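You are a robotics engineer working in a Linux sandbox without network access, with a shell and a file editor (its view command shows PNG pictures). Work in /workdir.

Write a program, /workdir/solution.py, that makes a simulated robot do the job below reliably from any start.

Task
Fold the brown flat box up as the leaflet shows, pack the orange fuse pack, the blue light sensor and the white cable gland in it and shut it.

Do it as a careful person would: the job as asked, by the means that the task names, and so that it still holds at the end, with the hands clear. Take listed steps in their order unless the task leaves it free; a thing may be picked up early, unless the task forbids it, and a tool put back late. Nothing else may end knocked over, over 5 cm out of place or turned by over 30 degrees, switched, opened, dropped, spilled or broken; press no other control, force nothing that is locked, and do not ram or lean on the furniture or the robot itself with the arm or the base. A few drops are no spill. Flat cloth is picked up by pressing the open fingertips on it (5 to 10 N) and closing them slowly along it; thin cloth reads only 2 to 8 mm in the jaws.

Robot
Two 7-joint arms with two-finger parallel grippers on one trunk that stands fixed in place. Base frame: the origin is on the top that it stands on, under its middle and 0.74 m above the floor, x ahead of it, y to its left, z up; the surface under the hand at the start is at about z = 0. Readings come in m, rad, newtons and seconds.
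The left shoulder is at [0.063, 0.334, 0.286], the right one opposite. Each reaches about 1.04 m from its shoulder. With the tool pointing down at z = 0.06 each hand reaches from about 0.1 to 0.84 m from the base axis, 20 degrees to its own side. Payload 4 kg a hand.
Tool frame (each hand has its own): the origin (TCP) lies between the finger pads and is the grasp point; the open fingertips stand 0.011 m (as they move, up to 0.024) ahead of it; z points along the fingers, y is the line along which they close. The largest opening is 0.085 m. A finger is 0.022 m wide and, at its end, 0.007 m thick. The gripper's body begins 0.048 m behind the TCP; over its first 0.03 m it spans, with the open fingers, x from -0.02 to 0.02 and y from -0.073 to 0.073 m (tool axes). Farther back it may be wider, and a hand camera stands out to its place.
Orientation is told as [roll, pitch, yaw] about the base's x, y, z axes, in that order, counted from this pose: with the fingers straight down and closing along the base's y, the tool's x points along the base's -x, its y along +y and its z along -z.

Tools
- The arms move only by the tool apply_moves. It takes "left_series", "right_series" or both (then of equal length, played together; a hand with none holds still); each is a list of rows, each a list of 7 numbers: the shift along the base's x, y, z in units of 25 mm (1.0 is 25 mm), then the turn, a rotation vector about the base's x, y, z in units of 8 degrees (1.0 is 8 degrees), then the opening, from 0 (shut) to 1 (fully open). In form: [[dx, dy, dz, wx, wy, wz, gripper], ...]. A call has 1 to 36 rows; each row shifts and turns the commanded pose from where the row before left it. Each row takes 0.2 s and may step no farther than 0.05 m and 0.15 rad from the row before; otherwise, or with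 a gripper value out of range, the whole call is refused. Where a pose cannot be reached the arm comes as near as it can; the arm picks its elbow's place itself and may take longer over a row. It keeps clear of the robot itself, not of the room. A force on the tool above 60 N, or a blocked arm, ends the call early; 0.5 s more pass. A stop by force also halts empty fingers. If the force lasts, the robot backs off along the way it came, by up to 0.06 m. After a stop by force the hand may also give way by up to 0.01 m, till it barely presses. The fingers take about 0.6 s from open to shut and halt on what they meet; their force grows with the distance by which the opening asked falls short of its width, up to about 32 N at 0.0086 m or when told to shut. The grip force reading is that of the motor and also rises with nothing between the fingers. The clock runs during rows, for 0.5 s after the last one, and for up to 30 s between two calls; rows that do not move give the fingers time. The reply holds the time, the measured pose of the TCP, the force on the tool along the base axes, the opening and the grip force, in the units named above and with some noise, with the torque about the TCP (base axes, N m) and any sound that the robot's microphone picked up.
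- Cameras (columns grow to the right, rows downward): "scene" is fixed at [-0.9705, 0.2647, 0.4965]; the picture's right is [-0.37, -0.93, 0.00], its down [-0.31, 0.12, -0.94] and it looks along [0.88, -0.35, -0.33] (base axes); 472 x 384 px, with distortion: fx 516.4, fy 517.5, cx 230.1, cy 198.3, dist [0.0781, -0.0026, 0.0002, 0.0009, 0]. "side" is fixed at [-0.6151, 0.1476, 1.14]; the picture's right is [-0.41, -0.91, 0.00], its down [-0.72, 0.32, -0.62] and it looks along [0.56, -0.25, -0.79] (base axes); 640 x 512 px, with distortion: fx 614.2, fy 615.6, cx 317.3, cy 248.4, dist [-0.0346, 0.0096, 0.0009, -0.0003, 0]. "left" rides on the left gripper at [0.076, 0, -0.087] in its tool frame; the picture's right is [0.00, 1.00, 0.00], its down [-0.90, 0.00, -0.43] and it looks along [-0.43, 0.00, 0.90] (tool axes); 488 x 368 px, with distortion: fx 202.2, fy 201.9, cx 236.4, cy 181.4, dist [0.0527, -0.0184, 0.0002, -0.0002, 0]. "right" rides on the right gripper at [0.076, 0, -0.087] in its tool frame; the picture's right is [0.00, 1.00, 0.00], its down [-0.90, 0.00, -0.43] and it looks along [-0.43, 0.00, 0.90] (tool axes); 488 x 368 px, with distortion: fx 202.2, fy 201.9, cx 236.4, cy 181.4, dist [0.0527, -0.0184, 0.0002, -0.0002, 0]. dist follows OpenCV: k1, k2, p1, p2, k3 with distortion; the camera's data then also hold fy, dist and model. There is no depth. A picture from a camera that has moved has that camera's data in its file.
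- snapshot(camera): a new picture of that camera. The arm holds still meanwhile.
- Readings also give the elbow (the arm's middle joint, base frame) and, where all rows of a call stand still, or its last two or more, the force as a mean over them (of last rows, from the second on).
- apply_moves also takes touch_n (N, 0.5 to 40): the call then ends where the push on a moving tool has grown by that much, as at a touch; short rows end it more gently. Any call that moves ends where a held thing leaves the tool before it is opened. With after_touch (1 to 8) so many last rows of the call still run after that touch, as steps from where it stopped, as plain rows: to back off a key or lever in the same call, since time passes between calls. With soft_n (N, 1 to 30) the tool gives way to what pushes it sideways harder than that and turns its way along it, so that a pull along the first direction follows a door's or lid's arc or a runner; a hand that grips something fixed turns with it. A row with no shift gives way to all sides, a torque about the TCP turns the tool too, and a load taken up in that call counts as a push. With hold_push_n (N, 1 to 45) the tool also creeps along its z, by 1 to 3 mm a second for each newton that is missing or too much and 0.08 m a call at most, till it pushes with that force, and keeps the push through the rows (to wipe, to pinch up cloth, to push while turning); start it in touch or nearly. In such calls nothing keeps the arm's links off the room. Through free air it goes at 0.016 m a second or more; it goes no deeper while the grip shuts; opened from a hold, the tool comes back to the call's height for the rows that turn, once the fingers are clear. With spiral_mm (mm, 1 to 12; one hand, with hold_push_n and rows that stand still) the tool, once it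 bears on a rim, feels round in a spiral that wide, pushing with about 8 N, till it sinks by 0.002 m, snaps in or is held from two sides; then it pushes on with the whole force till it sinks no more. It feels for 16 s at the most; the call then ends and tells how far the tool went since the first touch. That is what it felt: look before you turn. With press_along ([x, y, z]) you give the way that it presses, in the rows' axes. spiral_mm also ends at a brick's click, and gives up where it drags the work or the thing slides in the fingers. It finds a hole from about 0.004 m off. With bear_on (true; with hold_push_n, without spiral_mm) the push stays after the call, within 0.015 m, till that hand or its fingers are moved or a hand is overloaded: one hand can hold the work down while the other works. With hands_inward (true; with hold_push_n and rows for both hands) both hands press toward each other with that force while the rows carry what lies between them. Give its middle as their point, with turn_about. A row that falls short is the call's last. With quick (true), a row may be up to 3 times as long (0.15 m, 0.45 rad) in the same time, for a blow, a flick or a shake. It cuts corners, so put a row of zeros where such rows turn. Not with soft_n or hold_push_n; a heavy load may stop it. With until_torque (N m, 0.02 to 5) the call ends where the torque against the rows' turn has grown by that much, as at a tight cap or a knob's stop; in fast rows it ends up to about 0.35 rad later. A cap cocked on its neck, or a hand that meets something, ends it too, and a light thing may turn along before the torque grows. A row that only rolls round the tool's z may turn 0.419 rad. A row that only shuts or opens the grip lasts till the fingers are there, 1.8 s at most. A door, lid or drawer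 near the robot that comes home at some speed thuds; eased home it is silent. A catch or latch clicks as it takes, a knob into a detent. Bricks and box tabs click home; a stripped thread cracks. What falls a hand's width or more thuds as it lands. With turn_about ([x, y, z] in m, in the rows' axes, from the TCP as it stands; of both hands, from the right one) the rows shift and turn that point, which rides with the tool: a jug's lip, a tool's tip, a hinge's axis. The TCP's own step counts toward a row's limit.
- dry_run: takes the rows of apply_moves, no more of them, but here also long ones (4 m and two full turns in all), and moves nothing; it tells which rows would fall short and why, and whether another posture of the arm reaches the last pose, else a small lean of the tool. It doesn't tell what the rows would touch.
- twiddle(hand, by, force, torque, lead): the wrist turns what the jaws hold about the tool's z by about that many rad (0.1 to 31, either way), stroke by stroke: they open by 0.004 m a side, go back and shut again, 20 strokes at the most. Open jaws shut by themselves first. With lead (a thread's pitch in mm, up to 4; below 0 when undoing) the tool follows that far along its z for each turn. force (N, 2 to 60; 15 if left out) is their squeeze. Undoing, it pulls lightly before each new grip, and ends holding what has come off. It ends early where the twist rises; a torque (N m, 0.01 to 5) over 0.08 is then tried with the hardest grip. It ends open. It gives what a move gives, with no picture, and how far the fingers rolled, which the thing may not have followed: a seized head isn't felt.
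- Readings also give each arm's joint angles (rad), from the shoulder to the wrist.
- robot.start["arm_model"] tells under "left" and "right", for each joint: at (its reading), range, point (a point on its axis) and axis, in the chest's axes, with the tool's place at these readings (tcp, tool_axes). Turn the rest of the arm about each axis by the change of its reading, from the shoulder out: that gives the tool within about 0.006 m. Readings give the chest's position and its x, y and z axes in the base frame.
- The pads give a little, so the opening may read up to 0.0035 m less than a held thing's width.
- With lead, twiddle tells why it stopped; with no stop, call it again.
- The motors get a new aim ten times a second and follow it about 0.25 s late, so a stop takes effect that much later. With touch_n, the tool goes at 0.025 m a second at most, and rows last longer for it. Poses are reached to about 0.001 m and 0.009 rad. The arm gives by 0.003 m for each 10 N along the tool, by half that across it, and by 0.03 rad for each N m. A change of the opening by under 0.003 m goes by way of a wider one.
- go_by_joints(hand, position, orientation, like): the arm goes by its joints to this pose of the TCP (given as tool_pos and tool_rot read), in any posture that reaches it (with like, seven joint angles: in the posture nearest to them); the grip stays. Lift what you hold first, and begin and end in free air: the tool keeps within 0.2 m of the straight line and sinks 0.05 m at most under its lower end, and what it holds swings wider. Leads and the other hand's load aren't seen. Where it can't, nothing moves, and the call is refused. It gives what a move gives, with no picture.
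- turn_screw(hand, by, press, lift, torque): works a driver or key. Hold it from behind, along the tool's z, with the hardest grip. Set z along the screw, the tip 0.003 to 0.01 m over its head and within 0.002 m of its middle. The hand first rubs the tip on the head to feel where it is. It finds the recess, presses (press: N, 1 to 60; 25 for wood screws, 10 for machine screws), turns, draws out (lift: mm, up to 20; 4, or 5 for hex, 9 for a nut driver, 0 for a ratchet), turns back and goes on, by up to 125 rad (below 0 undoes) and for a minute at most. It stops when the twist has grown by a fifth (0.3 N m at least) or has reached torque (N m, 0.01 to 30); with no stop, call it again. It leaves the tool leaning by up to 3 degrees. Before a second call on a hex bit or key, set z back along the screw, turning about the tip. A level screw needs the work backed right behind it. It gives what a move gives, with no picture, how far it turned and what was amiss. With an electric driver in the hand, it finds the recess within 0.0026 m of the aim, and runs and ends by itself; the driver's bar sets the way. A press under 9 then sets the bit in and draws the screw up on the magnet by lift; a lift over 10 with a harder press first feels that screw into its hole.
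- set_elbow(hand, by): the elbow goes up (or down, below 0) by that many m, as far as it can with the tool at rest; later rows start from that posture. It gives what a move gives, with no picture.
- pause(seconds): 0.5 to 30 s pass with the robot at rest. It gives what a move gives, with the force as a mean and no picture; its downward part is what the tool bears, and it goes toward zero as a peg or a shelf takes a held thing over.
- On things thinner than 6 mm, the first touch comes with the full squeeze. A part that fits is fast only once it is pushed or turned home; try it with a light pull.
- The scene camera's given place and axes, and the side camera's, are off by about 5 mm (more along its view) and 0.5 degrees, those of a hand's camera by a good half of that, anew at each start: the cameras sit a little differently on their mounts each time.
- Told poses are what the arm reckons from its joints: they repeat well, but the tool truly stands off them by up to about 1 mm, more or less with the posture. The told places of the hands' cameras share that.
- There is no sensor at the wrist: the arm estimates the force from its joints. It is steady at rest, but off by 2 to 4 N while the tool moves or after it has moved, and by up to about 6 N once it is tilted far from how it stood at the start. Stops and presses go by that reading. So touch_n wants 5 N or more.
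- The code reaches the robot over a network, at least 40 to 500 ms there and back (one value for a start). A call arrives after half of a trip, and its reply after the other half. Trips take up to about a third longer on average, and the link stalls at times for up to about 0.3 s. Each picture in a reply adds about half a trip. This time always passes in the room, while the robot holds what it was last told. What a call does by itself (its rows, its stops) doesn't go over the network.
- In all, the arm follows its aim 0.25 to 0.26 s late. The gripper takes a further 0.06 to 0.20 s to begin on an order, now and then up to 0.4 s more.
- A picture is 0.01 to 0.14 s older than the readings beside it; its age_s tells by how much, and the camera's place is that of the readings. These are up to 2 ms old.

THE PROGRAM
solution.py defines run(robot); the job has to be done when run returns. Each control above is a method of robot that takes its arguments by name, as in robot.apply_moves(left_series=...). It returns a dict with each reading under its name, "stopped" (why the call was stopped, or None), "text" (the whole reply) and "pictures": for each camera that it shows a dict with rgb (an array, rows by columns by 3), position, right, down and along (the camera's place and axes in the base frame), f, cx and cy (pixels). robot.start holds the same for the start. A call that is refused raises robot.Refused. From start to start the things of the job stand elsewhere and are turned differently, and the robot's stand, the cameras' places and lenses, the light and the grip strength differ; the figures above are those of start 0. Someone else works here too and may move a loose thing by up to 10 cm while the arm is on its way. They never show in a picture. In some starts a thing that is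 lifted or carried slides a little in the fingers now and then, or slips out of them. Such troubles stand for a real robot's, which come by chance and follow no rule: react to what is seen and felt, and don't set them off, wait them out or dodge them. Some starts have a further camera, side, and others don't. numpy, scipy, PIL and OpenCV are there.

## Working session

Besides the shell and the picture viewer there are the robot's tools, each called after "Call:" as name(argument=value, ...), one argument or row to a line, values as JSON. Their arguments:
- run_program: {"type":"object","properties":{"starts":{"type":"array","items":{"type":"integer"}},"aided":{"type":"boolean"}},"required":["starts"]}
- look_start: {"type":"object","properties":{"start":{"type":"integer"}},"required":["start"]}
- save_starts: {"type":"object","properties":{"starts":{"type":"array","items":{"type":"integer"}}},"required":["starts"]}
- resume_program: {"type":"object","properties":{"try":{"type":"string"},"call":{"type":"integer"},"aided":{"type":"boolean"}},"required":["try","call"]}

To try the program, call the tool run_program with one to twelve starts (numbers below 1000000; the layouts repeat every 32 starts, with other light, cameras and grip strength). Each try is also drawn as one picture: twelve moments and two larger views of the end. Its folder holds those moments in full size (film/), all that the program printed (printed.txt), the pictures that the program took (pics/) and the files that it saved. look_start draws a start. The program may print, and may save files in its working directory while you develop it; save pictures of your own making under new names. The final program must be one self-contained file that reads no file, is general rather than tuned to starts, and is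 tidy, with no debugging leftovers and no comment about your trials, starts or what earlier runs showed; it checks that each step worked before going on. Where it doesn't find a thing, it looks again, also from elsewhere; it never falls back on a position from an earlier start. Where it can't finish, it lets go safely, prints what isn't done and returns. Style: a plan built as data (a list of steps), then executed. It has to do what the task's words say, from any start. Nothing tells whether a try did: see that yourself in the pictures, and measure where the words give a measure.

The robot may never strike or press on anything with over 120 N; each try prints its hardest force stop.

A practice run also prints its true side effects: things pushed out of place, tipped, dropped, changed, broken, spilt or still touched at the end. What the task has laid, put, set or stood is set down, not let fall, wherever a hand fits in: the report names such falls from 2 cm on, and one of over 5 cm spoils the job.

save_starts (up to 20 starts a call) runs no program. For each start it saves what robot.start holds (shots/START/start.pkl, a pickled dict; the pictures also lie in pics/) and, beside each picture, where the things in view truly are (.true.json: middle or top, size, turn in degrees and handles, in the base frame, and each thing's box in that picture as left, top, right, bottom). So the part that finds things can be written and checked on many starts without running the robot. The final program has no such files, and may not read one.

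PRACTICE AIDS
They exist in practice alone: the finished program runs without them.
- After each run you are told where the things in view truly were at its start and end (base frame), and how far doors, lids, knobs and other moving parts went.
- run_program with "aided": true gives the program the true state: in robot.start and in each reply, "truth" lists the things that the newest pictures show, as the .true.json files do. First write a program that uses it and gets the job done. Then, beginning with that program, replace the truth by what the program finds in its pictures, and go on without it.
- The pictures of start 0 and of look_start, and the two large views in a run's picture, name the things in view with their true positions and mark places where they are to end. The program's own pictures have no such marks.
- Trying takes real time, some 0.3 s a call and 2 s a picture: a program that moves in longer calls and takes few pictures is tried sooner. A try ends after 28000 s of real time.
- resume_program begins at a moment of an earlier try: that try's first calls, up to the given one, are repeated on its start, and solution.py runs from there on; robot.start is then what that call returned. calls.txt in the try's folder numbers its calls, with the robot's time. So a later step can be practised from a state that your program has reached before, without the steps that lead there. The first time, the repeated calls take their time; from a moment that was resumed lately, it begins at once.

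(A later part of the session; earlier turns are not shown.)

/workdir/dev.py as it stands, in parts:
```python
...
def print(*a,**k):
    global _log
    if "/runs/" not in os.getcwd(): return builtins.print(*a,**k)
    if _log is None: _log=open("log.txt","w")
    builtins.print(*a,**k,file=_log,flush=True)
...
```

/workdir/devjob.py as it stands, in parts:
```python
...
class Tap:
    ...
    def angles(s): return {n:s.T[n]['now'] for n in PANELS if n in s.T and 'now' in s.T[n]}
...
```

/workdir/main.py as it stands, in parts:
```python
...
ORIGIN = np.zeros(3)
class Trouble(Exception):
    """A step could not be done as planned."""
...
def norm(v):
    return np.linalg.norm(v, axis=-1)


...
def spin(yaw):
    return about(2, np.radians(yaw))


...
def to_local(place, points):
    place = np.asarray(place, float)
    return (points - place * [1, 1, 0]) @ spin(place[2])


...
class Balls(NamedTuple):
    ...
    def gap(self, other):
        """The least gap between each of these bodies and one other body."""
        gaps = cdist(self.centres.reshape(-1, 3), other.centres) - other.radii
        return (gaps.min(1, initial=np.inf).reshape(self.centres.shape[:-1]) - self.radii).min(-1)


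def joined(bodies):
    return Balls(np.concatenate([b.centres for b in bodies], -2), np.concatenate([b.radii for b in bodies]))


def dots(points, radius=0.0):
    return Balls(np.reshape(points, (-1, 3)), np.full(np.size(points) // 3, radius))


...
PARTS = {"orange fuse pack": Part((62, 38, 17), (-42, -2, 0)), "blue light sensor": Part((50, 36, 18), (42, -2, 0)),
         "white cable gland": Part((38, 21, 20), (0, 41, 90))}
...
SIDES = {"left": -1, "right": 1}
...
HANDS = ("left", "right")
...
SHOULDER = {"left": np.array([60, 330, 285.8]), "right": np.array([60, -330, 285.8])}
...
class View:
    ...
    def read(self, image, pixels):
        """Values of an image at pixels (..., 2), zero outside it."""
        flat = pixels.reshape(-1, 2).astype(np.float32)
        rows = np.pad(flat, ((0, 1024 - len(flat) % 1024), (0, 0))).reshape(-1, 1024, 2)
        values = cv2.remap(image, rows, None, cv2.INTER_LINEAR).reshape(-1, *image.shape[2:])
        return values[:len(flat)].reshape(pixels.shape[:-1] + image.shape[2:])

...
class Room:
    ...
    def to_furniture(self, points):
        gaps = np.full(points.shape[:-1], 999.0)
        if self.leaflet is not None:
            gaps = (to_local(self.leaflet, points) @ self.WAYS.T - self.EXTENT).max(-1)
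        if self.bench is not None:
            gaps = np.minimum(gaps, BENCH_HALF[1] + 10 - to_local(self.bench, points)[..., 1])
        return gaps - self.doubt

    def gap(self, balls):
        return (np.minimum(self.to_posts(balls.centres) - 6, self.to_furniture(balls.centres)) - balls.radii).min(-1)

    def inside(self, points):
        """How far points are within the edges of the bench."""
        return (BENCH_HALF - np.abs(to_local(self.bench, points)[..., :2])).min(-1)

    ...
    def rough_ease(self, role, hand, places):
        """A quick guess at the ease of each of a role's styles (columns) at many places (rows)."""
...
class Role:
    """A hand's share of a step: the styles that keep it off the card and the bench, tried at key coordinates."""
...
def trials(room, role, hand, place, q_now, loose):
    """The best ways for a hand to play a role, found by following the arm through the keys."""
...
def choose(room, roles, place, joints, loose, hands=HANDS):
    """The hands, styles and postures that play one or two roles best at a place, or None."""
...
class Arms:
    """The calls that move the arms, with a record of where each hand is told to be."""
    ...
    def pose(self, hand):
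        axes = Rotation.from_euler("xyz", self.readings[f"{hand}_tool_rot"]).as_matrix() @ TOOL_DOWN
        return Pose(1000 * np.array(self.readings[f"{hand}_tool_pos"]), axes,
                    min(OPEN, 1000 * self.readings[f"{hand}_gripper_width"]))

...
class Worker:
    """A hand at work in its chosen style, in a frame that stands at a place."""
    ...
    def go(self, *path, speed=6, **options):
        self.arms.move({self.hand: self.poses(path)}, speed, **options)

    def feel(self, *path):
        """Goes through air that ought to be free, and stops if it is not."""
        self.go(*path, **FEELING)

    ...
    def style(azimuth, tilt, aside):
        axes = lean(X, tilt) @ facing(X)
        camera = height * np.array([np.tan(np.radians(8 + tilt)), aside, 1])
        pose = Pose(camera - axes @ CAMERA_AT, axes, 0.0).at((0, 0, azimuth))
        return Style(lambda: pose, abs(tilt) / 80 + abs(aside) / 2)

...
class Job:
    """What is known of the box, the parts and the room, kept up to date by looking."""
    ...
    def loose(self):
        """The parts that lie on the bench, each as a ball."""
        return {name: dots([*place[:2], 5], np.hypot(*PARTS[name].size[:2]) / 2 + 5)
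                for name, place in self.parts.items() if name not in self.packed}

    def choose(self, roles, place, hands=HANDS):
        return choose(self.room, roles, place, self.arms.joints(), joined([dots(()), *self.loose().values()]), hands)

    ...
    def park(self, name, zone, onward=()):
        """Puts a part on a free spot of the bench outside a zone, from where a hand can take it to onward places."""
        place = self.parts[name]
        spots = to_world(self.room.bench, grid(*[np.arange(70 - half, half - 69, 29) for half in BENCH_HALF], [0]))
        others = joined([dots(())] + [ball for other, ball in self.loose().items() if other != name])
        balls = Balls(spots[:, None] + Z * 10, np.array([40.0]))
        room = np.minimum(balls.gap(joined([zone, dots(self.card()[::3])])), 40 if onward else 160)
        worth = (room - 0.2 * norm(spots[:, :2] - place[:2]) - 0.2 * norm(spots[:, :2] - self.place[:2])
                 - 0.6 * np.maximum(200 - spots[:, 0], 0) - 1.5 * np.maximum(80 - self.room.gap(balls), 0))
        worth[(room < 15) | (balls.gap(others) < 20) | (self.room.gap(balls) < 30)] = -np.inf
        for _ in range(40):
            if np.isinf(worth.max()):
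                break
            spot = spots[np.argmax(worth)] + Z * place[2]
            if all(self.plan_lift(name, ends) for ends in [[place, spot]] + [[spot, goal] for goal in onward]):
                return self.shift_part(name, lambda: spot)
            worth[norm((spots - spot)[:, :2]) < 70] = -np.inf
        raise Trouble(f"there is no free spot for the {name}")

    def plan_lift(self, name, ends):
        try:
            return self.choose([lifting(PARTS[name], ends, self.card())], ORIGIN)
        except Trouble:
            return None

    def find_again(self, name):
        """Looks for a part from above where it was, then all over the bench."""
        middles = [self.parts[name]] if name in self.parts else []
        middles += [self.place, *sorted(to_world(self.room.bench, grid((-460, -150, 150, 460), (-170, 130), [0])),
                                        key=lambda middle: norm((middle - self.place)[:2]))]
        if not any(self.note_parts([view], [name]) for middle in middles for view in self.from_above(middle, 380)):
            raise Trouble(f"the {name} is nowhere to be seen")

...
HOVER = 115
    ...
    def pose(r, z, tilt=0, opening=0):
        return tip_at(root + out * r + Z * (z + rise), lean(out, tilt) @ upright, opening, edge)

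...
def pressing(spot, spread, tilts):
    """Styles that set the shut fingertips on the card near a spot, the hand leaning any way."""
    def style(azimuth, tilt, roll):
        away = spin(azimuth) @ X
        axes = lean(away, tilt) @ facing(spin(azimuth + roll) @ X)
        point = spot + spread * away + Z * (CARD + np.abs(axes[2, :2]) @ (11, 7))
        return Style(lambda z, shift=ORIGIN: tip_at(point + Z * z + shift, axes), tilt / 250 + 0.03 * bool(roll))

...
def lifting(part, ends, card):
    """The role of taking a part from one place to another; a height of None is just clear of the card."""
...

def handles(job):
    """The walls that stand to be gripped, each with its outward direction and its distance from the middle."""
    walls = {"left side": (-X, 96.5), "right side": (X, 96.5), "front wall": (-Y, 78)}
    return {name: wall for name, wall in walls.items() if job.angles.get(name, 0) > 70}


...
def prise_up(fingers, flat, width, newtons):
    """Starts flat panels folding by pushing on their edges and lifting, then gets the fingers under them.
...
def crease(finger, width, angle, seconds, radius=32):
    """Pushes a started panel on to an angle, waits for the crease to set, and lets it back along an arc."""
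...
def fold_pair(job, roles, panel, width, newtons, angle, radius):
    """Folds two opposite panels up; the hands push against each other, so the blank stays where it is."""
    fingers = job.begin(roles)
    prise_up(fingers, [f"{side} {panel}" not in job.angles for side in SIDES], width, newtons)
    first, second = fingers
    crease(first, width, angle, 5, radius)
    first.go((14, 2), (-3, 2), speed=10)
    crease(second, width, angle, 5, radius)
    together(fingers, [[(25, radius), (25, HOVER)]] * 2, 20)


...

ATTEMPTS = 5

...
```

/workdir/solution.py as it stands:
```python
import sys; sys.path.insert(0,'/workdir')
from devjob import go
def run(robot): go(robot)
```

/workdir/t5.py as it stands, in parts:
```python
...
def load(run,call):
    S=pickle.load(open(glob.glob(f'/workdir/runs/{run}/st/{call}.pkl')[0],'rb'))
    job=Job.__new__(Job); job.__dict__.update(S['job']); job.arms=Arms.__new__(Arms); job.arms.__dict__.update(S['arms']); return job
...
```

```bash
cd /workdir && ./seg 066_start41 13 70 220; ls runs/066_start41 runs/066_start41/st | head -50
```

```text
== 13 pack the blue light sensor call 396 t853 wall 1579
 bring ease 0.83 box [683 84 80] [('r', 30, 0.32, 'z', [0.0, 0.0, -1.0], 'x', [-0.2, -1.0, 0.0])]
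 #397 t860 go_by r[ 13.6 -178.4 117.7] w54 F[-2 -0 -0]
 #398 t861 r[ 13.5 -178.2 125.6] w82 F[-2 -1 -1]
 part blue light sensor err [ 1.7 7.9 -0.8] doubt 3.6
 #400 t862 r[ 19.6 -178.9 74.1] w61 F[-0 -1 1]
 #401 t866 r[ 19.7 -183 16.2] w62 F[-1 -0 10]
 #402 t867 r[ 19 -179.4 2.8] w0 F[-0 -1 0]
>> moving the blue light sensor: the fingers are empty
 #403 t870 r[ 19.3 -178.8 125.7] w0 F[-1 -2 -1]
 bring ease 1.00 box [683 84 80] [('r', 84, 0.21, 'z', [0.0, 0.0, -1.0], 'x', [-0.0, -1.0, 0.0])]
 #404 t873 go_by r[ 14.2 -25.6 269.2] w0 F[-0 -0 0]
 part blue light sensor err [ 4.5 5.6 -1.8] doubt 5.4
>> pack the blue light sensor: no hand can take the blue light sensor to its place
>> pack the blue light sensor: not yet as it should be
>> pack the blue light sensor: there is no free spot for the blue light sensor
>> pack the blue light sensor: not yet as it should be
 bring ease 1.00 box [683 84 80] [('r', 25, 0.01, 'z', [0.0, 0.0, -1.0], 'x', [-1.0, 0.0, 0.0])]
 #406 t904 go_by l[113.9 436 214.5] w0 F[ 1 0 -1]
 #407 t906 go_by r[ -0.2 -77.6 114.8] w0 F[ 0 -1 1]
 #408 t907 r[ -0.3 -77.6 116.1] w36 F[-1 -0 1]
 fit True n116 sh0.86 d1.0 moved [ 1.7 -0.4 0.1] err [ 1.3 -0.2 -0.2]
 #410 t908 r[ -0.6 -79.3 116.8] w36 F[0 0 0]
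 #411 t909 r[ -0.2 -79.8 71.3] w36 F[-0 -2 0]
 #412 t912 r[ -0.4 -79.6 22.8] w36 F[-0 -1 0]
 #413 t913 r[ 0.3 -78.4 21.4] w10 F[-1 -1 0] iw=89
 #414 t917 r[ 0.5 -78.6 22 ] w10 F[ 2 -2 0] X=423 Y=-394 yaw=40
 #415 t918 r[ 0.1 -79.2 22.5] w28 F[ 0 -1 0]
 #416 t920 r[ -0.2 -78.4 116.2] w28 F[ 1 -2 0]
 fit True n82 sh0.85 d1.2 moved [2.6 1.5 0.3] err [3 1.3 0.1]
>> pack the blue light sensor: there is no free spot for the blue light sensor
>> pack the blue light sensor: not yet as it should be
 bring ease 1.00 box [580 24 40] [('r', 25, 0.01, 'z', [0.0, 0.0, -1.0], 'x', [-1.0, 0.0, 0.0])]
 #418 t950 go_by r[ 3.7 -79 115.5] w28 F[-1 -0 -0]
 #419 t951 r[ 3.6 -79 116 ] w35 F[-1 -0 0]
 fit True n128 sh0.91 d0.9 moved [-0.7 -0.3 -0.2] err [ 2.3 1.1 -0.1]
 #421 t952 r[ 2.7 -79.4 116 ] w35 F[-0 -1 -1]
 #422 t953 r[ 2.2 -79 70.8] w35 F[-0 -2 -0]
 #423 t956 r[ 2.3 -78.7 23.2] w35 F[-0 -2 1]
 #424 t957 r[ 2.3 -78.7 21.8] w10 F[ 0 -1 1]
 #425 t959 r[ 1.9 -78.9 21.8] w10 F[ 0 -1 0] X=364 yaw=30
 #426 t961 r[ 2.1 -78.7 22.5] w28 F[-0 -0 0] wt=90
 #427 t963 r[ 2.1 -79 116.1] w28 F[-0 -1 -1]
 fit True n86 sh0.83 d1.1 moved [ 0.1 0.5 -0.1] err [ 2.4 0.6 -0.2]
>> pack the blue light sensor: there is no free spot for the blue light sensor
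>> pack the blue light sensor: not yet as it should be
 bring ease 1.00 box [537 -18 30] [('r', 25, 0.0, 'z', [0.0, 0.0, -1.0], 'x', [-1.0, 0.0, 0.0])]
 #429 t991 go_by r[ 2 -78.9 115.7] w28 F[-0 -2 -0]
 #430 t992 r[ 2 -78.9 116.3] w35 F[-0 -1 -0]
 fit True n107 sh0.88 d1.1 moved [-0.1 -0.6 -0 ] err [ 2.3 -0 -0.3]
 #432 t994 r[ 2 -78.9 116.3] w35 F[ 0 -2 0]
 #433 t995 r[ 1.6 -78.6 70.7] w35 F[ 1 -0 1]
 #434 t997 r[ 1.6 -78.9 23.4] w35 F[ 2 -2 0]
 #435 t998 r[ 1.6 -78.9 22.1] w10 F[ 1 -1 1] iw=90
 #436 t1001 r[ 1.2 -79.3 22.3] w10 F[ 1 -1 -1] Y=-363 yaw=50
 #437 t1002 r[ 1.2 -78.5 22.9] w28 F[ 0 -1 -0]
 #438 t1004 r[ 1.4 -78.3 115.4] w28 F[ 1 -2 -1]
 fit True n99 sh0.88 d0.8 moved [ 0.2 -1.2 -0.2] err [ 1.4 -0.2 -0.5]
>> pack the blue light sensor: there is no free spot for the blue light sensor
>> pack the blue light sensor: not yet as it should be
>> GAVE UP at pack the blue light sensor
runs/066_start41:
calls.txt
film
film.png
log.txt
main_copy.py
pics
printed.txt
solution.py
st
views.pkl

runs/066_start41/st:
119.pkl
141.pkl
166.pkl
18.pkl
189.pkl
211.pkl
243.pkl
287.pkl
289.pkl
291.pkl
340.pkl
367.pkl
382.pkl
396.pkl
```

```bash
cd /workdir && cat src/1_geometry.py | head -120; cat > d41.py <<'E'
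import pickle,main
from main import *
np.set_printoptions(precision=1,suppress=True,linewidth=200)
S=pickle.load(open('runs/066_start41/st/396.pkl','rb'))
J=S['job']; room=J['room']
print(room.leaflet,room.bench,J['parts'],J['place'],room.doubt)
for p in [J['parts']['blue light sensor'],np.array([775,-424,-100.]),J['parts']['white cable gland']]:
    P=p*[1,1,0]
    print(p,'inside',room.inside(P),'furn',room.to_furniture(P[None]+Z*np.array([[0],[100],[200],[300]])),'leaflet local',to_local(room.leaflet,P),'bench local',to_local(room.bench,P))
    role=lifting(PARTS['blue light sensor'],[p,p],np.zeros((0,3)))
    for h in HANDS: print(h, room.rough_ease(role,h,ORIGIN[None]).max())
E
python3 d41.py
```

```text
"""Folds the flat box, packs the fuse pack, the light sensor and the cable gland into it and shuts it.

Lengths are in mm, angles in degrees, joint angles in rad. A "place" is (x, y, yaw) on the bench.
The box frame has its origin under the middle of the floor, the front wall at -y and the lid at +y.
The job is the list PLAN at the end of this file.
"""
import itertools
import re
from contextlib import suppress
from functools import cache, partial
from typing import Callable, NamedTuple

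import cv2
import numpy as np
from scipy.spatial import cKDTree
from scipy.spatial.distance import cdist
from scipy.spatial.transform import Rotation

X, Y, Z = np.eye(3)
ORIGIN = np.zeros(3)


class Trouble(Exception):
    """A step could not be done as planned."""


class Refusal(Trouble):
    """The robot would not do a call, and nothing has moved."""


# ---------------------------------------------------------------- geometry

def sin(angle):
    return np.sin(np.radians(angle))


def cos(angle):
    return np.cos(np.radians(angle))


def norm(v):
    return np.linalg.norm(v, axis=-1)


def unit(v):
    v = np.asarray(v, float)
    return v / np.maximum(norm(v), 1e-9)[..., None]


def wrap(angle):
    return (angle + 180) % 360 - 180


def grid(*axes):
    """All combinations of the values on the axes, one to a row."""
    return np.stack(np.meshgrid(*axes, indexing="ij"), -1).reshape(-1, len(axes)).astype(float)


def turn(axis, angle):
    return cv2.Rodrigues(unit(axis) * np.radians(angle))[0]


def about(axis, rad):
    """Rotations about the y (1) or z (2) axis, for an array of angles."""
    i, j = (axis + 1) % 3, (axis + 2) % 3
    R = np.zeros(np.shape(rad) + (3, 3))
    R[..., axis, axis] = 1
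    R[..., i, i] = R[..., j, j] = np.cos(rad)
    R[..., j, i] = np.sin(rad)
    R[..., i, j] = -R[..., j, i]
    return R


def spin(yaw):
    return about(2, np.radians(yaw))


def flipped(R):
    return np.swapaxes(R, -1, -2)


def rotvec(R):
    return Rotation.from_matrix(R.reshape(-1, 3, 3)).as_rotvec().reshape(R.shape[:-1])


def to_world(place, points):
    """Points (n, 3) of a frame that stands at a place (3) or at many places (..., 3)."""
    place = np.asarray(place, float)
    return points @ spin(-place[..., 2]) + (place * [1, 1, 0])[..., None, :]


def to_local(place, points):
    place = np.asarray(place, float)
    return (points - place * [1, 1, 0]) @ spin(place[2])


def rim(corners, step):
    """Points along the edges of a closed polygon, each with its edge's direction."""
    points, ways = [], []
    for a, b in zip(corners, np.roll(corners, -1, 0)):
        n = max(1, int(norm(b - a) / step))
        points.append(a + np.outer((np.arange(n) + 0.5) / n, b - a))
        ways.append(np.tile(unit(b - a), (n, 1)))
    return np.vstack(points), np.vstack(ways)


def between(start, end, share):
    """The place a share of the way from one place to another, turning the short way round."""
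    return start + np.concatenate([(end - start)[..., :2], wrap(end - start)[..., 2:]], -1) * share


class Balls(NamedTuple):
    """Bodies made of balls: centres (..., n, 3) and radii (n)."""
    centres: np.ndarray
    radii: np.ndarray

    def gap(self, other):
        """The least gap between each of these bodies and one other body."""
        gaps = cdist(self.centres.reshape(-1, 3), other.centres) - other.radii
        return (gaps.min(1, initial=np.inf).reshape(self.centres.shape[:-1]) - self.radii).min(-1)
[396.1 -23.9 -54.5] [ 290.6 -133.6  -45. ] {'orange fuse pack': array([ 537.1, -465.5,   79.7]), 'blue light sensor': array([ 721.1, -441.4,   81.3]), 'white cable gland': array([ 762.2, -318.4,  130.9])} [ 542.6 -423.8   79.7] 12.0
[ 721.1 -441.4   81.3] inside 128.0 furn [271. 271. 271. 271.] leaflet local [528.6  22.4   0. ] bench local [522.  87.   0.]
left -0.6
right 0.8311722991089007
[ 775. -424. -100.] inside 102.2243913879405 furn [220.5 220.5 220.5 220.5] leaflet local [545.7  76.4   0. ] bench local [547.8 137.5   0. ]
left -0.6
right -0.6
[ 762.2 -318.4  130.9] inside 157.0 furn [155. 155. 155. 155.] leaflet local [452.3 127.2   0. ] bench local [464. 203.   0.]
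left -0.6
right 1.0
```

View /workdir/runs/066_start41/film.png

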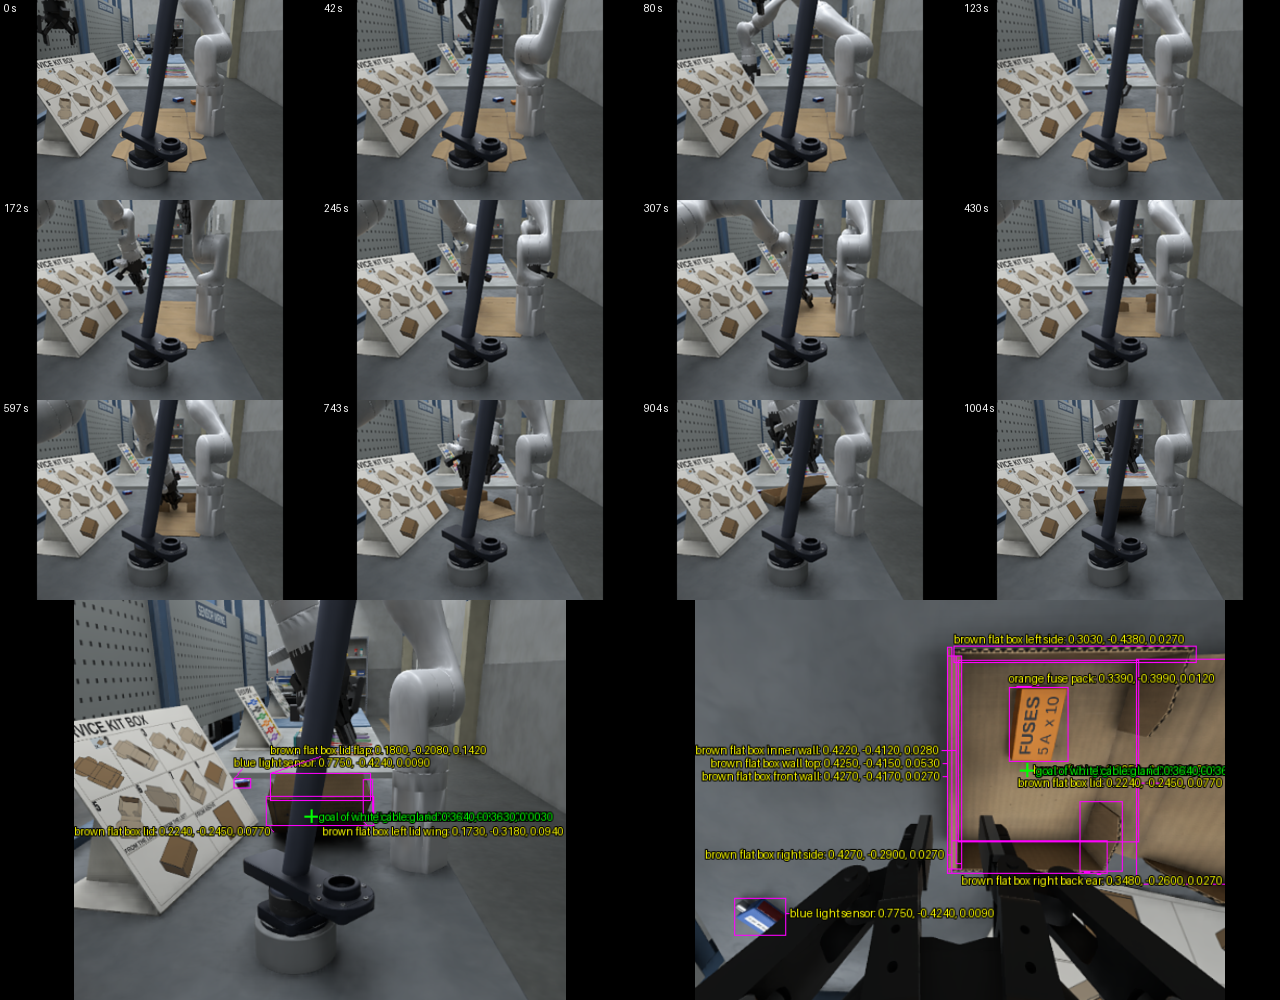

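```bash
cd /workdir && ./seg 066_start43 9 100 200
```

```text
== 9 fold the lid's wings call 270 t601 wall 1043
 bring ease 1.00 box [577 -81 46] [('r', 12, 0.56, 'z', [0.26, -0.04, -0.97], 'x', [-1.0, 0.2, -0.3])]
 #271 t626 go_by l[-21.3 159.7 89.1] w0 F[-2 -1 2]
 #272 t630 go_by r[164.1 -48.2 118.1] w0 F[-1 1 -1]
 #273 t632 r[163.2 -47 124.2] w64 F[-0 1 -0]
 part white cable gland err [ 4 0.2 -1.2] doubt 5.2
 #275 t634 r[166.7 -51.7 75 ] w46 F[ 0 -0 1]
 #276 t638 r[166.4 -52.5 8.8] w46 F[ 0 1 -1]
 #277 t639 r[166.8 -53.1 6.7] w23 F[ 1 1 -1]
 #278 t644 r[ 275.4 -292.5 35.7] w23 F[-1 1 -1]
 #279 t645 r[ 275.7 -292.7 21.2] w23 F[ 1 1 -0]
 #280 t647 r[ 275.3 -292.5 6.7] w23 F[ 0 -2 -1]
 #281 t648 r[ 275.2 -292.7 8.4] w36 F[-0 -1 -0]
 #282 t650 r[ 275.5 -293.2 33.8] w36 F[-1 1 -1]
 #283 t652 r[ 275.7 -292.3 118.3] w36 F[ 1 0 -3]
 bring ease 1.00 box [577 -81 46] [('r', 10, 0.04, 'z', [-0.05, 0.0, -1.0], 'x', [0.0, 1.0, 0.0])]
 #284 t653 r[ 275.4 -292.4 117.8] w36 F[ 1 0 -3]
 #285 t655 go_by l[301.8 99 185.6] w0 F[-2 -1 -0]
 #286 t659 go_by r[102.6 -2.8 115.6] w36 F[-0 0 -0]
 fit True n141 sh0.95 d1.0 moved [0.9 1.4 0.6] err [ 2.1 -0.2 0.1]
 #288 t661 r[103.4 -1.9 115.6] w36 F[0 0 0]
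 #289 t662 r[101.3 -1.7 70.6] w36 F[ 0 1 -1]
 #290 t665 r[98.3 -1.2 22.8] w36 F[ 1 -1 1]
 #291 t666 r[96.9 -2.4 21.6] w3 F[ 1 -1 1] Y=-462 tilt=2
 #292 t670 r[96.9 -1.6 21.9] w3 F[ 0 0 -1] X=443 Y=-552 yaw=6
 #293 t672 r[97.6 -1.8 22.3] w28 F[-1 1 -1] tilt=0
 #294 t674 r[102.7 -1 115.3] w28 F[ 1 -0 -2]
 fit True n92 sh0.88 d1.3 moved [ 4.8 -0.3 -0 ] err [ 3.9 -2.4 0.1]
 bring ease 0.97 box [707 -77 6] [('l', 9, 0.23, 'z', [0.0, -0.42, -0.91], 'x', [-1.0, 0.0, 0.0]), ('r', 0, 0.09, 'z', [0.0, 0.0, -1.0], 'x', [1.0, 0.0, 0.0])]
 #296 t676 r[102.6 -1.1 114.7] w0 F[0 1 0]
 #297 t680 go_by l[-151.9 211.9 117.8] w0 F[-1 -2 1]
 #298 t688 go_by r[157.5 212.4 114.9] w0 F[-1 -0 0]
 fit True n220 sh0.79 d0.6 moved [-3.7 1.6 -0.6] err [ 0.2 -0.8 -0.4]
 #301 t690 l[-153.3 215.2 117.5] w0 F[-1 -2 0] r[157.1 213.5 114.8] w0 F[ 0 -1 -0]
 #302 t692 l[-152.8 215.4 73.4] w0 F[-0 -2 1] r[156.4 213.2 69.4] w0 F[-1 -0 -1]
 #303 t695 l[-152.6 215.4 9.3] w0 F[-1 -1 2] r[156.8 213.2 6.2] w0 F[-1 1 0]
 #304 t697 l[-145.6 215.4 2.2] w0 F[-11 0 6] r[146.1 213.6 0.8] w0 F[14 1 -1]
 #305 t699 l[-146.6 214 2.4] w0 F[-21 1 6] r[144.5 214.1 3.5] w0 F[21 0 -2] rw=2
 #306 t700 l[-146.6 213.6 2.5] w0 F[-24 2 6] r[144.5 214.3 4.8] w0 F[26 -0 -2] rw=5
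 #307 t703 l[-139.2 215.4 22 ] w0 F[-4 -2 1] r[ 98.5 217.1 23.2] w0 F[4 0 2] lw=28 rw=109 X=462
 #308 t706 pause 
 #309 t708 l[-163.9 217.7 33.7] w0 F[ 1 -2 0] r[141.8 215.5 29.8] w0 F[-1 0 -2] lw=15 rw=60 X=452
 #310 t710 l[-148.1 217.9 3.8] w0 F[-1 -2 -0] r[126.2 214.5 1.9] w0 F[ 0 0 -1]
 #311 t715 l[-80.3 218.8 12 ] w0 F[-1 -1 2] rw=62 X=456 Y=-554
 #312 t721 pause 
 #313 t724 l[-129.5 218.9 47.6] w0 F[-1 -1 1]
 #314 t726 l[-113.1 218.3 6.1] w0 F[-2 -3 4] lw=3
 #315 t731 r[117 213 9.2] w0 F[1 1 0] lw=10 rw=73 X=413 Y=-566 yaw=12
 #316 t736 pause rw=66 X=411
 #317 t739 r[172.8 204.5 44.6] w0 F[-0 0 -1] rw=60
 #318 t742 l[-65 236.3 118.2] w0 F[0 0 1] r[183.4 202.9 115.9] w0 F[-1 0 -1]
 hinges {'lw': (-11, 10.2), 'rw': (54, 60.2)} lead 44
 hinges {'lw': (-11, 10.2), 'rw': (54, 60.2)} lead 43
 fit True n229 sh0.92 d0.4 moved [-31 -14.5 7.4] err [ 1.2 -1.3 -0 ]
 bring ease 1.00 box [ 692 -110 13] [('r', 103, 0.02, 'z', [0.0, 0.0, -1.0], 'x', [0.9, -0.5, 0.0])]
 #321 t745 go_by l[-118.4 276.9 73 ] w0 F[ 1 -1 1]
 #322 t748 go_by r[ 41.5 228.9 239 ] w0 F[ 1 -0 -0]
 hinges {'lw': (7, 10.2), 'rw': (65, 60.2)} lead 988
 hinges {'lw': (4, 10.2), 'rw': (65, 60.2)} lead 1039
 fit True n349 sh0.91 d0.4 moved [-0.2 0.3 0 ] err [ 1.1 -1 0 ]
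 check False
>> fold the lid's wings: not yet as it should be
 bring ease 0.44 box [ 692 -110 13] [('l', 4, 0.22, 'z', [0.0, -0.42, -0.91], 'x', [1.0, 0.0, 0.0]), ('r', 2, 0.14, 'z', [0.0, 0.21, -0.98], 'x', [1.0, 0.0, 0.0])]
 #324 t754 go_by l[-114.5 161.4 96.7] w0 F[-2 -1 2]
 #325 t757 go_by l[-202 54.9 185.7] w0 F[-1 -2 3]
 #326 t762 go_by l[-154.4 214.5 117.8] w0 F[-1 -2 1]
 #327 t765 go_by r[141.1 211.5 208.9] w0 F[-0 1 -4]
 #328 t768 go_by r[156.2 213.6 116.3] w0 F[-1 2 0]
 fit True n173 sh0.94 d0.6 moved [-0.7 -0.7 0.1] err [ 0.3 -1.8 0.1]
 #331 t770 l[-155.8 213.3 117.8] w0 F[-2 -3 1] r[154.7 213.8 116.6] w0 F[ 1 1 -0]
 #332 t771 l[-155.8 212.5 73.4] w0 F[-1 -0 1] r[154.3 213.5 71.2] w0 F[ 1 -0 -2]
 #333 t775 l[-155.8 213 8.4] w0 F[-1 -1 1] r[154.6 213.7 7.5] w0 F[-0 2 -2]
 #334 t778 l[-143.9 214 2.5] w0 F[-12 -2 2] r[105.2 213.3 1.2] w0 F[13 1 -2] rw=96 X=406 Y=-568
 #335 t780 l[-142.7 214.4 3.5] w0 F[-23 -3 4] r[105.7 212.9 3.3] w0 F[23 -0 -2] lw=13 X=404
 #336 t783 l[-117 213.7 24.3] w0 F[-6 1 2] r[104 213.8 0.3] w0 F[ 4 0 -1] lw=73 X=406
 #337 t786 pause 
 #338 t788 l[-158 214.2 33.5] w0 F[-2 -2 1] r[149.4 209.8 31.3] w0 F[-1 0 -1] lw=39 rw=60 X=413 Y=-564 yaw=14
 #339 t791 l[-141 213.4 4.2] w0 F[-1 -2 1] r[134 209.6 2.9] w0 F[ 0 1 -2]
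 #340 t796 l[-93.5 207.7 19.7] w0 F[-6 -3 7] lw=123 rw=73 X=425 Y=-562 yaw=12
 #341 t801 pause (lF[-4 -3 7]) lw=128
 #342 t804 l[-128 214.4 47.2] w0 F[-1 -1 1] lw=74 rw=61 X=419 Y=-565
 #343 t806 l[-112.7 214.3 5.6] w0 F[-1 -1 1] lw=84
 #344 t811 r[ 60.3 218.8 11.7] w0 F[ 4 -1 1] lw=93 rw=168 X=405 Y=-571
 #345 t817 pause 
 #346 t820 r[ 96.4 226 45.8] w0 F[ 1 -0 -1] lw=77 rw=99 X=410 yaw=9
 #347 t822 l[-144.2 209.6 117.6] w0 F[-1 -2 1] r[107.8 226.7 117.2] w0 F[ 1 1 -2] lw=74
 hinges {'lw': (76, 73.5), 'rw': (97, 99.2)} lead 1762
 hinges {'lw': (76, 73.5), 'rw': (97, 99.2)} lead 1738
 fit True n195 sh0.92 d0.6 moved [-0 -6 -4] err [ 0.3 -1.8 0.1]
 bring ease 1.00 box [ 696 -116 9] [('r', 13, 0.02, 'z', [0.0, 0.0, -1.0], 'x', [0.9, 0.5, 0.0])]
 #350 t826 go_by l[-128.5 357.2 72.6] w0 F[ 1 -1 0]
 #351 t829 go_by r[-39.3 200.2 238.8] w0 F[-0 1 -0]
 hinges {'lw': (74, 73.5), 'rw': (110, 99.2)} lead 2110
 hinges {'lw': (74, 73.5), 'rw': (110, 99.2)} lead 2153
 fit True n413 sh0.87 d0.5 moved [-0.3 1.4 -0.1] err [ 0 -0.4 0 ]
 check False
>> fold the lid's wings: not yet as it should be
 bring ease 1.00 box [ 695 -115 9] [('r', 20, 0.01, 'z', [0.0, 0.0, -1.0], 'x', [1.0, 0.0, 0.0])]
 #353 t850 go_by r[ -0.2 -78 114.9] w0 F[-0 1 -1]
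 #354 t851 r[ -0.1 -78.2 116.1] w36 F[-1 1 0]
```

```bash
cd /workdir && python3 - <<'E'
import re
def sub(f,a,b):
    s=open(f).read(); assert s.count(a)==1,(f,a,s.count(a)); open(f,'w').write(s.replace(a,b))
sub('src/7_steps.py','''    prise_up(fingers, [f"{side} {panel}" not in job.angles for side in SIDES], width, newtons)
    first, second = fingers
    crease(first, width, angle, 5, radius)
    first.go((14, 2), (-3, 2), speed=10)
''','''    angles = [job.angles.get(f"{side} {panel}", 0) for side in SIDES]
    prise_up(fingers, [not angle for angle in angles], width, newtons)
    (first, second), bracing = fingers, [(14, 2), (-3, 2)]
    if angles[1] > 35:
        second.go(*bracing, speed=10)
    crease(first, width, angle, 5, radius)
    first.go(*bracing, speed=10)
''')
sub('src/7_steps.py','''def handles(job):''','''def rake(job, name):
    """Pushes a part that no hand can lift to where one can, with the shut fingertips."""
    place, card, options = job.parts[name], job.card(), []
    others = joined([dots(card[::3])] + [ball for other, ball in job.loose().items() if other != name])
    for way in spin(np.arange(0, 360, 30)) @ X:
        track, goal = place * [1, 1, 0] + np.outer(np.linspace(-55, 85, 6), way), place + 85 * way
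        if dots(track, 35).gap(others) > 0 and job.room.inside(goal) > 50 and (lift := job.plan_lift(name, [goal] * 2)):
            keys = [(HOVER,), (2,), (2, 110 * way), (HOVER, 110 * way)]
            with suppress(Trouble):
                if push := job.choose([Role(pressing(track[0], 0, (0, 25, 45)), keys, card[card[:, 2] > 8])], ORIGIN):
                    options.append((push.worth + lift.worth, push, goal))
    if not options:
        raise Trouble(f"the {name} is out of reach")
    _, push, goal = max(options, key=lambda option: option[0])
    if job.bring(push):
        finger = Worker(job.arms, push.trials[0], ORIGIN)
        _, start, end, away = push.trials[0].role.keys
        finger.go((60,), speed=20)
        finger.feel(start)
        finger.go(end, speed=8)
        finger.go(away, speed=20)
        job.parts[name] = goal
        job.find_again(name)


def handles(job):''')
sub('src/6_job.py','''        place = self.parts[name]
        spots = to_world''','''        place = self.parts[name]
        if not self.plan_lift(name, [place, place]):
            return rake(self, name)
        spots = to_world''')
sub('src/6_job.py','''        worth = (room - 0.2 * norm(spots[:, :2] - place[:2]) - 0.2 * norm(spots[:, :2] - self.place[:2])
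                 - 0.6''','''        reach = cdist(spots, [shoulder * [1, 1, 0] for shoulder in SHOULDER.values()]).min(1)
        worth = (room - 0.2 * norm(spots[:, :2] - place[:2]) - 0.2 * norm(spots[:, :2] - self.place[:2])
                 - np.maximum(reach - 590, 0) - 0.6''')
sub('src/8_plan.py','ATTEMPTS = 5','ATTEMPTS = 8')
E
./build; awk 'length>120' main.py; grep -n "PARTS = " -A8 main.py
cat > d41.py <<'E'
import pickle,main,time
from main import *
np.set_printoptions(precision=2,suppress=True,linewidth=200)
S=pickle.load(open('runs/066_start41/st/396.pkl','rb'))
job=Job.__new__(Job); job.__dict__.update(S['job']); job.arms=Arms.__new__(Arms); job.arms.__dict__.update(S['arms'])
job.parts['blue light sensor']=np.array([775,-424,-100.])
def bring(c,*a):
    t=c.trials[0]; print(c.ease,c.worth,t.hand,t.role.keys,t.style.pose(0)); return False
job.bring=bring
t=time.time(); job.park('blue light sensor',dots(())); print(time.time()-t)
E
python3 d41.py
```

```text
                 - np.maximum(reach - 590, 0) - 0.6 * np.maximum(200 - spots[:, 0], 0) - 1.5 * np.maximum(80 - self.room.gap(balls), 0))
146:PARTS = {"orange fuse pack": Part((62, 38, 17), (-42, -2, 0)), "blue light sensor": Part((50, 36, 18), (42, -2, 0)),
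147-         "white cable gland": Part((38, 21, 20), (0, 41, 90))}
148-
149-
150-class Panel:
151-    """A convex piece of the blank, hinged to its parent along its first edge."""
152-
153-    def __init__(self, parent, outline):
154-        corners = np.c_[np.array(outline, float), np.full(len(outline), CARD / 2)]
1.0 0.8747031364534583 right [(115,), (2,), (2, array([-95.26, -55.  ,   0.  ])), (115, array([-95.26, -55.  ,   0.  ]))] Pose(point=array([ 813.76, -401.62,   29.61]), axes=array([[-0.78, -0.5 ,  0.37],
       [-0.45,  0.87,  0.21],
       [-0.42,  0.  , -0.91]]), opening=0.0)
4.530066728591919
```

```bash
cd /workdir && python3 - <<'E'
def sub(f,a,b):
    s=open(f).read(); assert s.count(a)==1,(f,a,s.count(a)); open(f,'w').write(s.replace(a,b))
sub('src/6_job.py','''                 - np.maximum(reach - 590, 0) - 0.6 * np.maximum(200 - spots[:, 0], 0) - 1.5 * np.maximum(80 - self.room.gap(balls), 0))''','''                 - np.maximum(reach - 590, 0) - 0.6 * np.maximum(200 - spots[:, 0], 0)
                 - 1.5 * np.maximum(80 - self.room.gap(balls), 0))''')
E
./build; awk 'length>120' main.py
printf "import sys; sys.path.insert(0,'/workdir')\nfrom devjob import go\ndef run(robot): go(robot,resume={41:('066_start41/',396),43:('066_start43/',270)},steps={41:14,43:10}[int(__import__('os').getcwd().split('start')[-1].split('_')[0])])\n" > solution.py
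```

```text
(no output)
```

Call:
resume_program(
  try="066_start41",
  call=396,
  aided=true,
)

```text
start 41: the program ran to its end; ended at 916 s after 30 calls; force stops 0; side effects: none; picture: runs/067_start41/film.png
truly, at the start (base frame, m): brown flat box middle [0.224, -0.262, 0.002], turned 44.0 degrees; orange fuse pack middle [0.3, -0.574, 0.009], turned -123.0 degrees; brown flat box inside top [0.222, -0.261, 0.003], turned 44.0 degrees; blue light sensor middle [0.399, -0.545, 0.009], turned -99.0 degrees; white cable gland middle [0.399, -0.397, 0.01], turned -42.0 degrees; leaflet middle [0.395, -0.026, 0.133], turned -54.0 degrees; brown flat box inner wall middle [0.337, -0.381, 0.002], turned to -0.0 degrees (shut 90.0, open 0.0); brown flat box wall top middle [0.318, -0.36, 0.002], turned to -0.0 degrees (shut 90.0, open 0.0); brown flat box front wall middle [0.298, -0.34, 0.002], turned to -0.0 degrees (shut 90.0, open 0.0); brown flat box left front ear middle [0.21, -0.424, 0.002], turned to -0.0 degrees (shut 90.0, open 0.0); brown flat box right front ear middle [0.386, -0.255, 0.002], turned to -0.0 degrees (shut 90.0, open 0.0); brown flat box right side middle [0.312, -0.178, 0.002], turned to 0.0 degrees (shut 90.0, open 0.0); brown flat box right back ear middle [0.238, -0.101, 0.002], turned to 0.0 degrees (shut 90.0, open 0.0)
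truly, at the end (base frame, m): brown flat box middle [0.543, -0.424, 0.002], turned 80.0 degrees; orange fuse pack middle [0.537, -0.468, 0.012], turned -100.0 degrees; brown flat box inside top [0.541, -0.424, 0.003], turned 80.0 degrees; blue light sensor middle [0.551, -0.392, 0.012], turned -100.0 degrees; white cable gland middle [0.762, -0.322, 0.01], turned 134.0 degrees; brown flat box wall top middle [0.62, -0.437, 0.053], turned to 88.7 degrees (shut 90.0, open 0.0); brown flat box right side middle [0.559, -0.329, 0.027], turned to 89.4 degrees (shut 90.0, open 0.0); brown flat box right front ear middle [0.631, -0.371, 0.027], turned to 89.6 degrees (shut 90.0, open 0.0); brown flat box inner wall middle [0.616, -0.437, 0.028], turned to 90.5 degrees (shut 90.0, open 0.0); brown flat box right back ear middle [0.475, -0.343, 0.027], turned to 85.1 degrees (shut 90.0, open 0.0); brown flat box front wall middle [0.623, -0.438, 0.027], turned to 89.4 degrees (shut 90.0, open 0.0); brown flat box back wall middle [0.442, -0.406, 0.017], turned to 36.5 degrees (shut 90.0, open 0.0); brown flat box left front ear middle [0.608, -0.504, 0.027], turned to 89.6 degrees (shut 90.0, open 0.0); brown flat box left back ear middle [0.453, -0.477, 0.027], turned to 87.7 degrees (shut 90.0, open 0.0); brown flat box left side middle [0.526, -0.519, 0.027], turned to 89.8 degrees (shut 90.0, open 0.0); brown flat box lid flap middle [0.304, -0.383, 0.142], turned to 65.5 degrees (shut 90.0, open 0.0)
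truly, parts that move: brown flat box inner wall turns from 90 (shut) to 0 (open) degrees: -0 at the start, -0 to 110.4 on the way, 90.5 at the end; brown flat box wall top turns from 90 (shut) to 0 (open) degrees: -0 at the start, -0 to 98 on the way, 88.7 at the end; brown flat box front wall turns from 90 (shut) to 0 (open) degrees: -0 at the start, -0.1 to 91.1 on the way, 89.4 at the end; brown flat box left front ear turns from 90 (shut) to 0 (open) degrees: -0 at the start, -37.1 to 149.4 on the way, 89.6 at the end; brown flat box right front ear turns from 90 (shut) to 0 (open) degrees: -0 at the start, -22.5 to 149.7 on the way, 89.6 at the end; brown flat box right side turns from 90 (shut) to 0 (open) degrees: 0 at the start, 0 to 146.2 on the way, 89.4 at the end; brown flat box right back ear turns from 90 (shut) to 0 (open) degrees: 0 at the start, -22.7 to 143.7 on the way, 85.1 at the end; brown flat box back wall turns from 90 (shut) to 0 (open) degrees: -0 at the start, -0.1 to 90.5 on the way, 36.5 at the end
moving the blue light sensor: the fingers are empty
pack the blue light sensor: no hand can take the blue light sensor to its place
pack the blue light sensor: not yet as it should be
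```

```bash
cd /workdir && ./seg 067_start41 13 60 170
```

```text
== 13 pack the blue light sensor call 396 t0 wall 0
 bring ease 0.83 box [683 84 80] [('r', 30, 0.32, 'z', [0.0, 0.0, -1.0], 'x', [-0.2, -1.0, 0.0])]
 #397 t857 go_by r[ 13.6 -178.1 117.6] w54 F[-2 -1 -0] fw=89 wt=89 iw=90 bw=36 flap=66 ls=90 lw=99 lfe=90 lbe=88 rs=89 rw=99 rfe=90 rbe=85 X=543 Y=-424 yaw=80
 #398 t858 r[ 13.5 -178.1 125.7] w82 F[-2 -1 0]
 part blue light sensor err [ 1.8 7.5 -0.7] doubt 3.6
 #400 t859 r[ 19.3 -179 74.1] w60 F[-1 -2 -0]
 #401 t863 r[ 19.1 -182.4 15.9] w62 F[-0 1 8]
 #402 t864 r[ 18.9 -179.1 3.4] w0 F[-1 -1 1]
>> moving the blue light sensor: the fingers are empty
 #403 t868 r[ 19 -179.1 126 ] w0 F[-1 -2 0]
 bring ease 1.00 box [683 84 80] [('r', 84, 0.21, 'z', [0.0, 0.0, -1.0], 'x', [-0.0, -1.0, 0.0])]
 #404 t870 go_by r[ 14.4 -24.5 269.3] w0 F[-1 -1 0]
 part blue light sensor err [ 5.8 6.1 -1.6] doubt 5.4
>> pack the blue light sensor: no hand can take the blue light sensor to its place
>> pack the blue light sensor: not yet as it should be
 bring ease 1.00 box [683 84 80] [('r', 62, 0.12, 'z', [0.37, 0.21, -0.91], 'x', [-0.8, -0.5, -0.4])]
 #406 t879 go_by r[ 82.2 -272.9 122.2] w0 F[ 0 -1 1]
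 #407 t880 r[ 82.2 -273.7 68.2] w0 F[-1 -1 0]
 #408 t884 r[ 82.6 -273.1 9.7] w0 F[-0 -1 1]
 #409 t887 r[ 11.8 -188.8 10.4] w0 F[ 0 -2 1]
 #410 t889 r[ 11.5 -188.7 123.6] w0 F[ 0 -1 -1]
 bring ease 1.00 box [683 84 80] [('r', 75, 0.21, 'z', [0.0, 0.0, -1.0], 'x', [-0.5, -0.9, 0.0])]
 #411 t892 go_by r[ 65.7 -31.1 268.9] w0 F[-1 -1 1]
 part blue light sensor err [1.3 5.4 1.2] doubt 4.6
 bring ease 1.00 box [683 84 80] [('r', 30, 0.34, 'z', [0.0, 0.0, -1.0], 'x', [0.3, -0.9, 0.0])]
 #413 t896 go_by r[ -5.8 -161.3 113.8] w0 F[-2 -0 1]
 #414 t898 r[ -5.9 -161.7 125.9] w82 F[-1 -1 1]
 part blue light sensor err [-2.1 7 -0.5] doubt 3.4
 #416 t899 r[ -4.1 -158.4 74.5] w61 F[-1 -0 1]
 #417 t902 r[ -4.4 -158 8.4] w61 F[-1 -1 1]
 #418 t904 r[ -4.4 -158.2 4.5] w36 F[-0 -2 1]
 #419 t908 r[41.8 -2.3 73.3] w36 F[ 0 -1 0]
 fit True n64 sh0.97 d2.3 moved [-0.2 -0.7 0.2] err [-0.5 -0.5 -0.1]
 #421 t910 r[41.4 -2.6 22.4] w36 F[-1 -2 1]
 #422 t912 r[41.3 -2.2 7.8] w36 F[-2 -2 1]
 #423 t913 r[41.3 -2.2 9.7] w49 F[-0 -1 0]
 #424 t914 r[41.7 -2.4 32.6] w49 F[-1 -1 -0]
 #425 t916 r[ 41.1 -2 117.1] w49 F[-1 -1 -0]
```

Call:
resume_program(
  try="066_start43",
  call=270,
  aided=true,
)

```text
start 43: the program ran to its end; ended at 742 s after 51 calls; force stops 0; side effects: none; picture: runs/068_start43/film.png
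truly, at the start (base frame, m): brown flat box middle [0.241, -0.388, 0.002], turned 28.0 degrees; orange fuse pack middle [0.442, -0.701, 0.009], turned 169.0 degrees; brown flat box inside top [0.241, -0.387, 0.003], turned 28.0 degrees; blue light sensor middle [0.419, -0.588, 0.009], turned 55.0 degrees; white cable gland middle [0.499, -0.381, 0.01], turned -6.0 degrees; leaflet middle [0.363, -0.03, 0.133], turned -25.0 degrees; brown flat box inner wall middle [0.318, -0.534, 0.002], turned to -0.0 degrees (shut 90.0, open 0.0); brown flat box right front ear middle [0.399, -0.427, 0.002], turned to -0.0 degrees (shut 90.0, open 0.0); brown flat box wall top middle [0.304, -0.509, 0.002], turned to -0.0 degrees (shut 90.0, open 0.0); brown flat box right lid wing middle [0.242, -0.148, 0.002], turned to 0.0 degrees (shut 90.0, open 0.0); brown flat box front wall middle [0.291, -0.483, 0.002], turned to -0.0 degrees (shut 90.0, open 0.0); brown flat box right back ear middle [0.3, -0.237, 0.002], turned to 0.0 degrees (shut 90.0, open 0.0); brown flat box right side middle [0.35, -0.332, 0.002], turned to 0.0 degrees (shut 90.0, open 0.0); brown flat box left front ear middle [0.183, -0.54, 0.002], turned to -0.0 degrees (shut 90.0, open 0.0); brown flat box lid middle [0.144, -0.203, 0.002], turned to 0.0 degrees (shut 90.0, open 0.0); brown flat box lid flap middle [0.099, -0.116, 0.002], turned to 0.0 degrees (shut 90.0, open 0.0)
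truly, at the end (base frame, m): brown flat box middle [0.439, -0.553, 0.002], turned 5.0 degrees; orange fuse pack middle [0.625, -0.755, 0.009], turned 170.0 degrees; brown flat box inside top [0.439, -0.551, 0.003], turned 5.0 degrees; blue light sensor middle [0.528, -0.775, 0.009], turned 56.0 degrees; white cable gland middle [0.651, -0.448, 0.01], turned -8.0 degrees; brown flat box right lid wing middle [0.51, -0.334, 0.021], turned to 98.4 degrees (shut 90.0, open 0.0); brown flat box left lid wing middle [0.332, -0.349, 0.021], turned to 98.6 degrees (shut 90.0, open 0.0); brown flat box right back ear middle [0.501, -0.467, 0.027], turned to 85.4 degrees (shut 90.0, open 0.0); brown flat box lid middle [0.421, -0.344, 0.002], turned to 0.0 degrees (shut 90.0, open 0.0); brown flat box left back ear middle [0.365, -0.481, 0.027], turned to 90.7 degrees (shut 90.0, open 0.0); brown flat box back wall middle [0.43, -0.446, 0.002], turned to -0.0 degrees (shut 90.0, open 0.0); brown flat box lid flap middle [0.413, -0.247, 0.002], turned to 0.1 degrees (shut 90.0, open 0.0); brown flat box right side middle [0.536, -0.545, 0.027], turned to 89.1 degrees (shut 90.0, open 0.0); brown flat box left side middle [0.343, -0.561, 0.027], turned to 90.3 degrees (shut 90.0, open 0.0); brown flat box right front ear middle [0.513, -0.625, 0.027], turned to 89.6 degrees (shut 90.0, open 0.0); leaflet middle [0.363, -0.03, 0.133], turned -25.0 degrees
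truly, parts that move: brown flat box inner wall turns from 90 (shut) to 0 (open) degrees: -0 at the start, -0 to 109.3 on the way, 90.3 at the end; brown flat box right front ear turns from 90 (shut) to 0 (open) degrees: -0 at the start, -23 to 146.9 on the way, 89.6 at the end; brown flat box wall top turns from 90 (shut) to 0 (open) degrees: -0 at the start, -0 to 98.2 on the way, 88.9 at the end; brown flat box right lid wing turns from 90 (shut) to 0 (open) degrees: 0 at the start, 0 to 167 on the way, 98.4 at the end; brown flat box front wall turns from 90 (shut) to 0 (open) degrees: -0 at the start, -0.1 to 91.1 on the way, 89.4 at the end; brown flat box right back ear turns from 90 (shut) to 0 (open) degrees: 0 at the start, -23.3 to 147.4 on the way, 85.4 at the end; brown flat box right side turns from 90 (shut) to 0 (open) degrees: 0 at the start, 0 to 146.4 on the way, 89.1 at the end; brown flat box left front ear turns from 90 (shut) to 0 (open) degrees: -0 at the start, -33.9 to 145 on the way, 89.6 at the end
```

```bash
cd /workdir && cat > unused.py <<'E'
import ast,re,collections
s=open('main.py').read(); t=ast.parse(s)
uses=collections.Counter()
for n in ast.walk(t):
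    if isinstance(n,ast.Name) and isinstance(n.ctx,ast.Load): uses[n.id]+=1
    if isinstance(n,ast.Attribute) and isinstance(n.ctx,ast.Load): uses[n.attr]+=1
for n in ast.walk(t):
    if isinstance(n,(ast.FunctionDef,ast.ClassDef)) and not uses[n.name] and not n.name.startswith('__'): print('unused def',n.name)
    if isinstance(n,ast.Name) and isinstance(n.ctx,ast.Store) and not uses[n.id] and n.id!='_': print('unused name',n.id,n.lineno)
    if isinstance(n,ast.Attribute) and isinstance(n.ctx,ast.Store) and not uses[n.attr]: print('unused attr',n.attr,n.lineno)
    if isinstance(n,(ast.Import,ast.ImportFrom)):
        for a in n.names:
            if not uses[(a.asname or a.name)]: print('unused import',a.name)
    if isinstance(n,ast.FunctionDef):
        loads={m.id for m in ast.walk(n) if isinstance(m,ast.Name) and isinstance(m.ctx,ast.Load)}
        for a in n.args.args:
            if a.arg not in loads and a.arg not in('self','_'): print('unused arg',n.name,a.arg)
        for m in ast.walk(n):
            if isinstance(m,ast.Name) and isinstance(m.ctx,ast.Store) and m.id not in loads and m.id!='_': print('unused local',n.name,m.id)
E
python3 unused.py; cp main.py main_069.py; cp main.py solution.py; grep -n "open(\|pickle\|truth" solution.py
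```

```text
unused def run
unused name WALL_TOP 134
```

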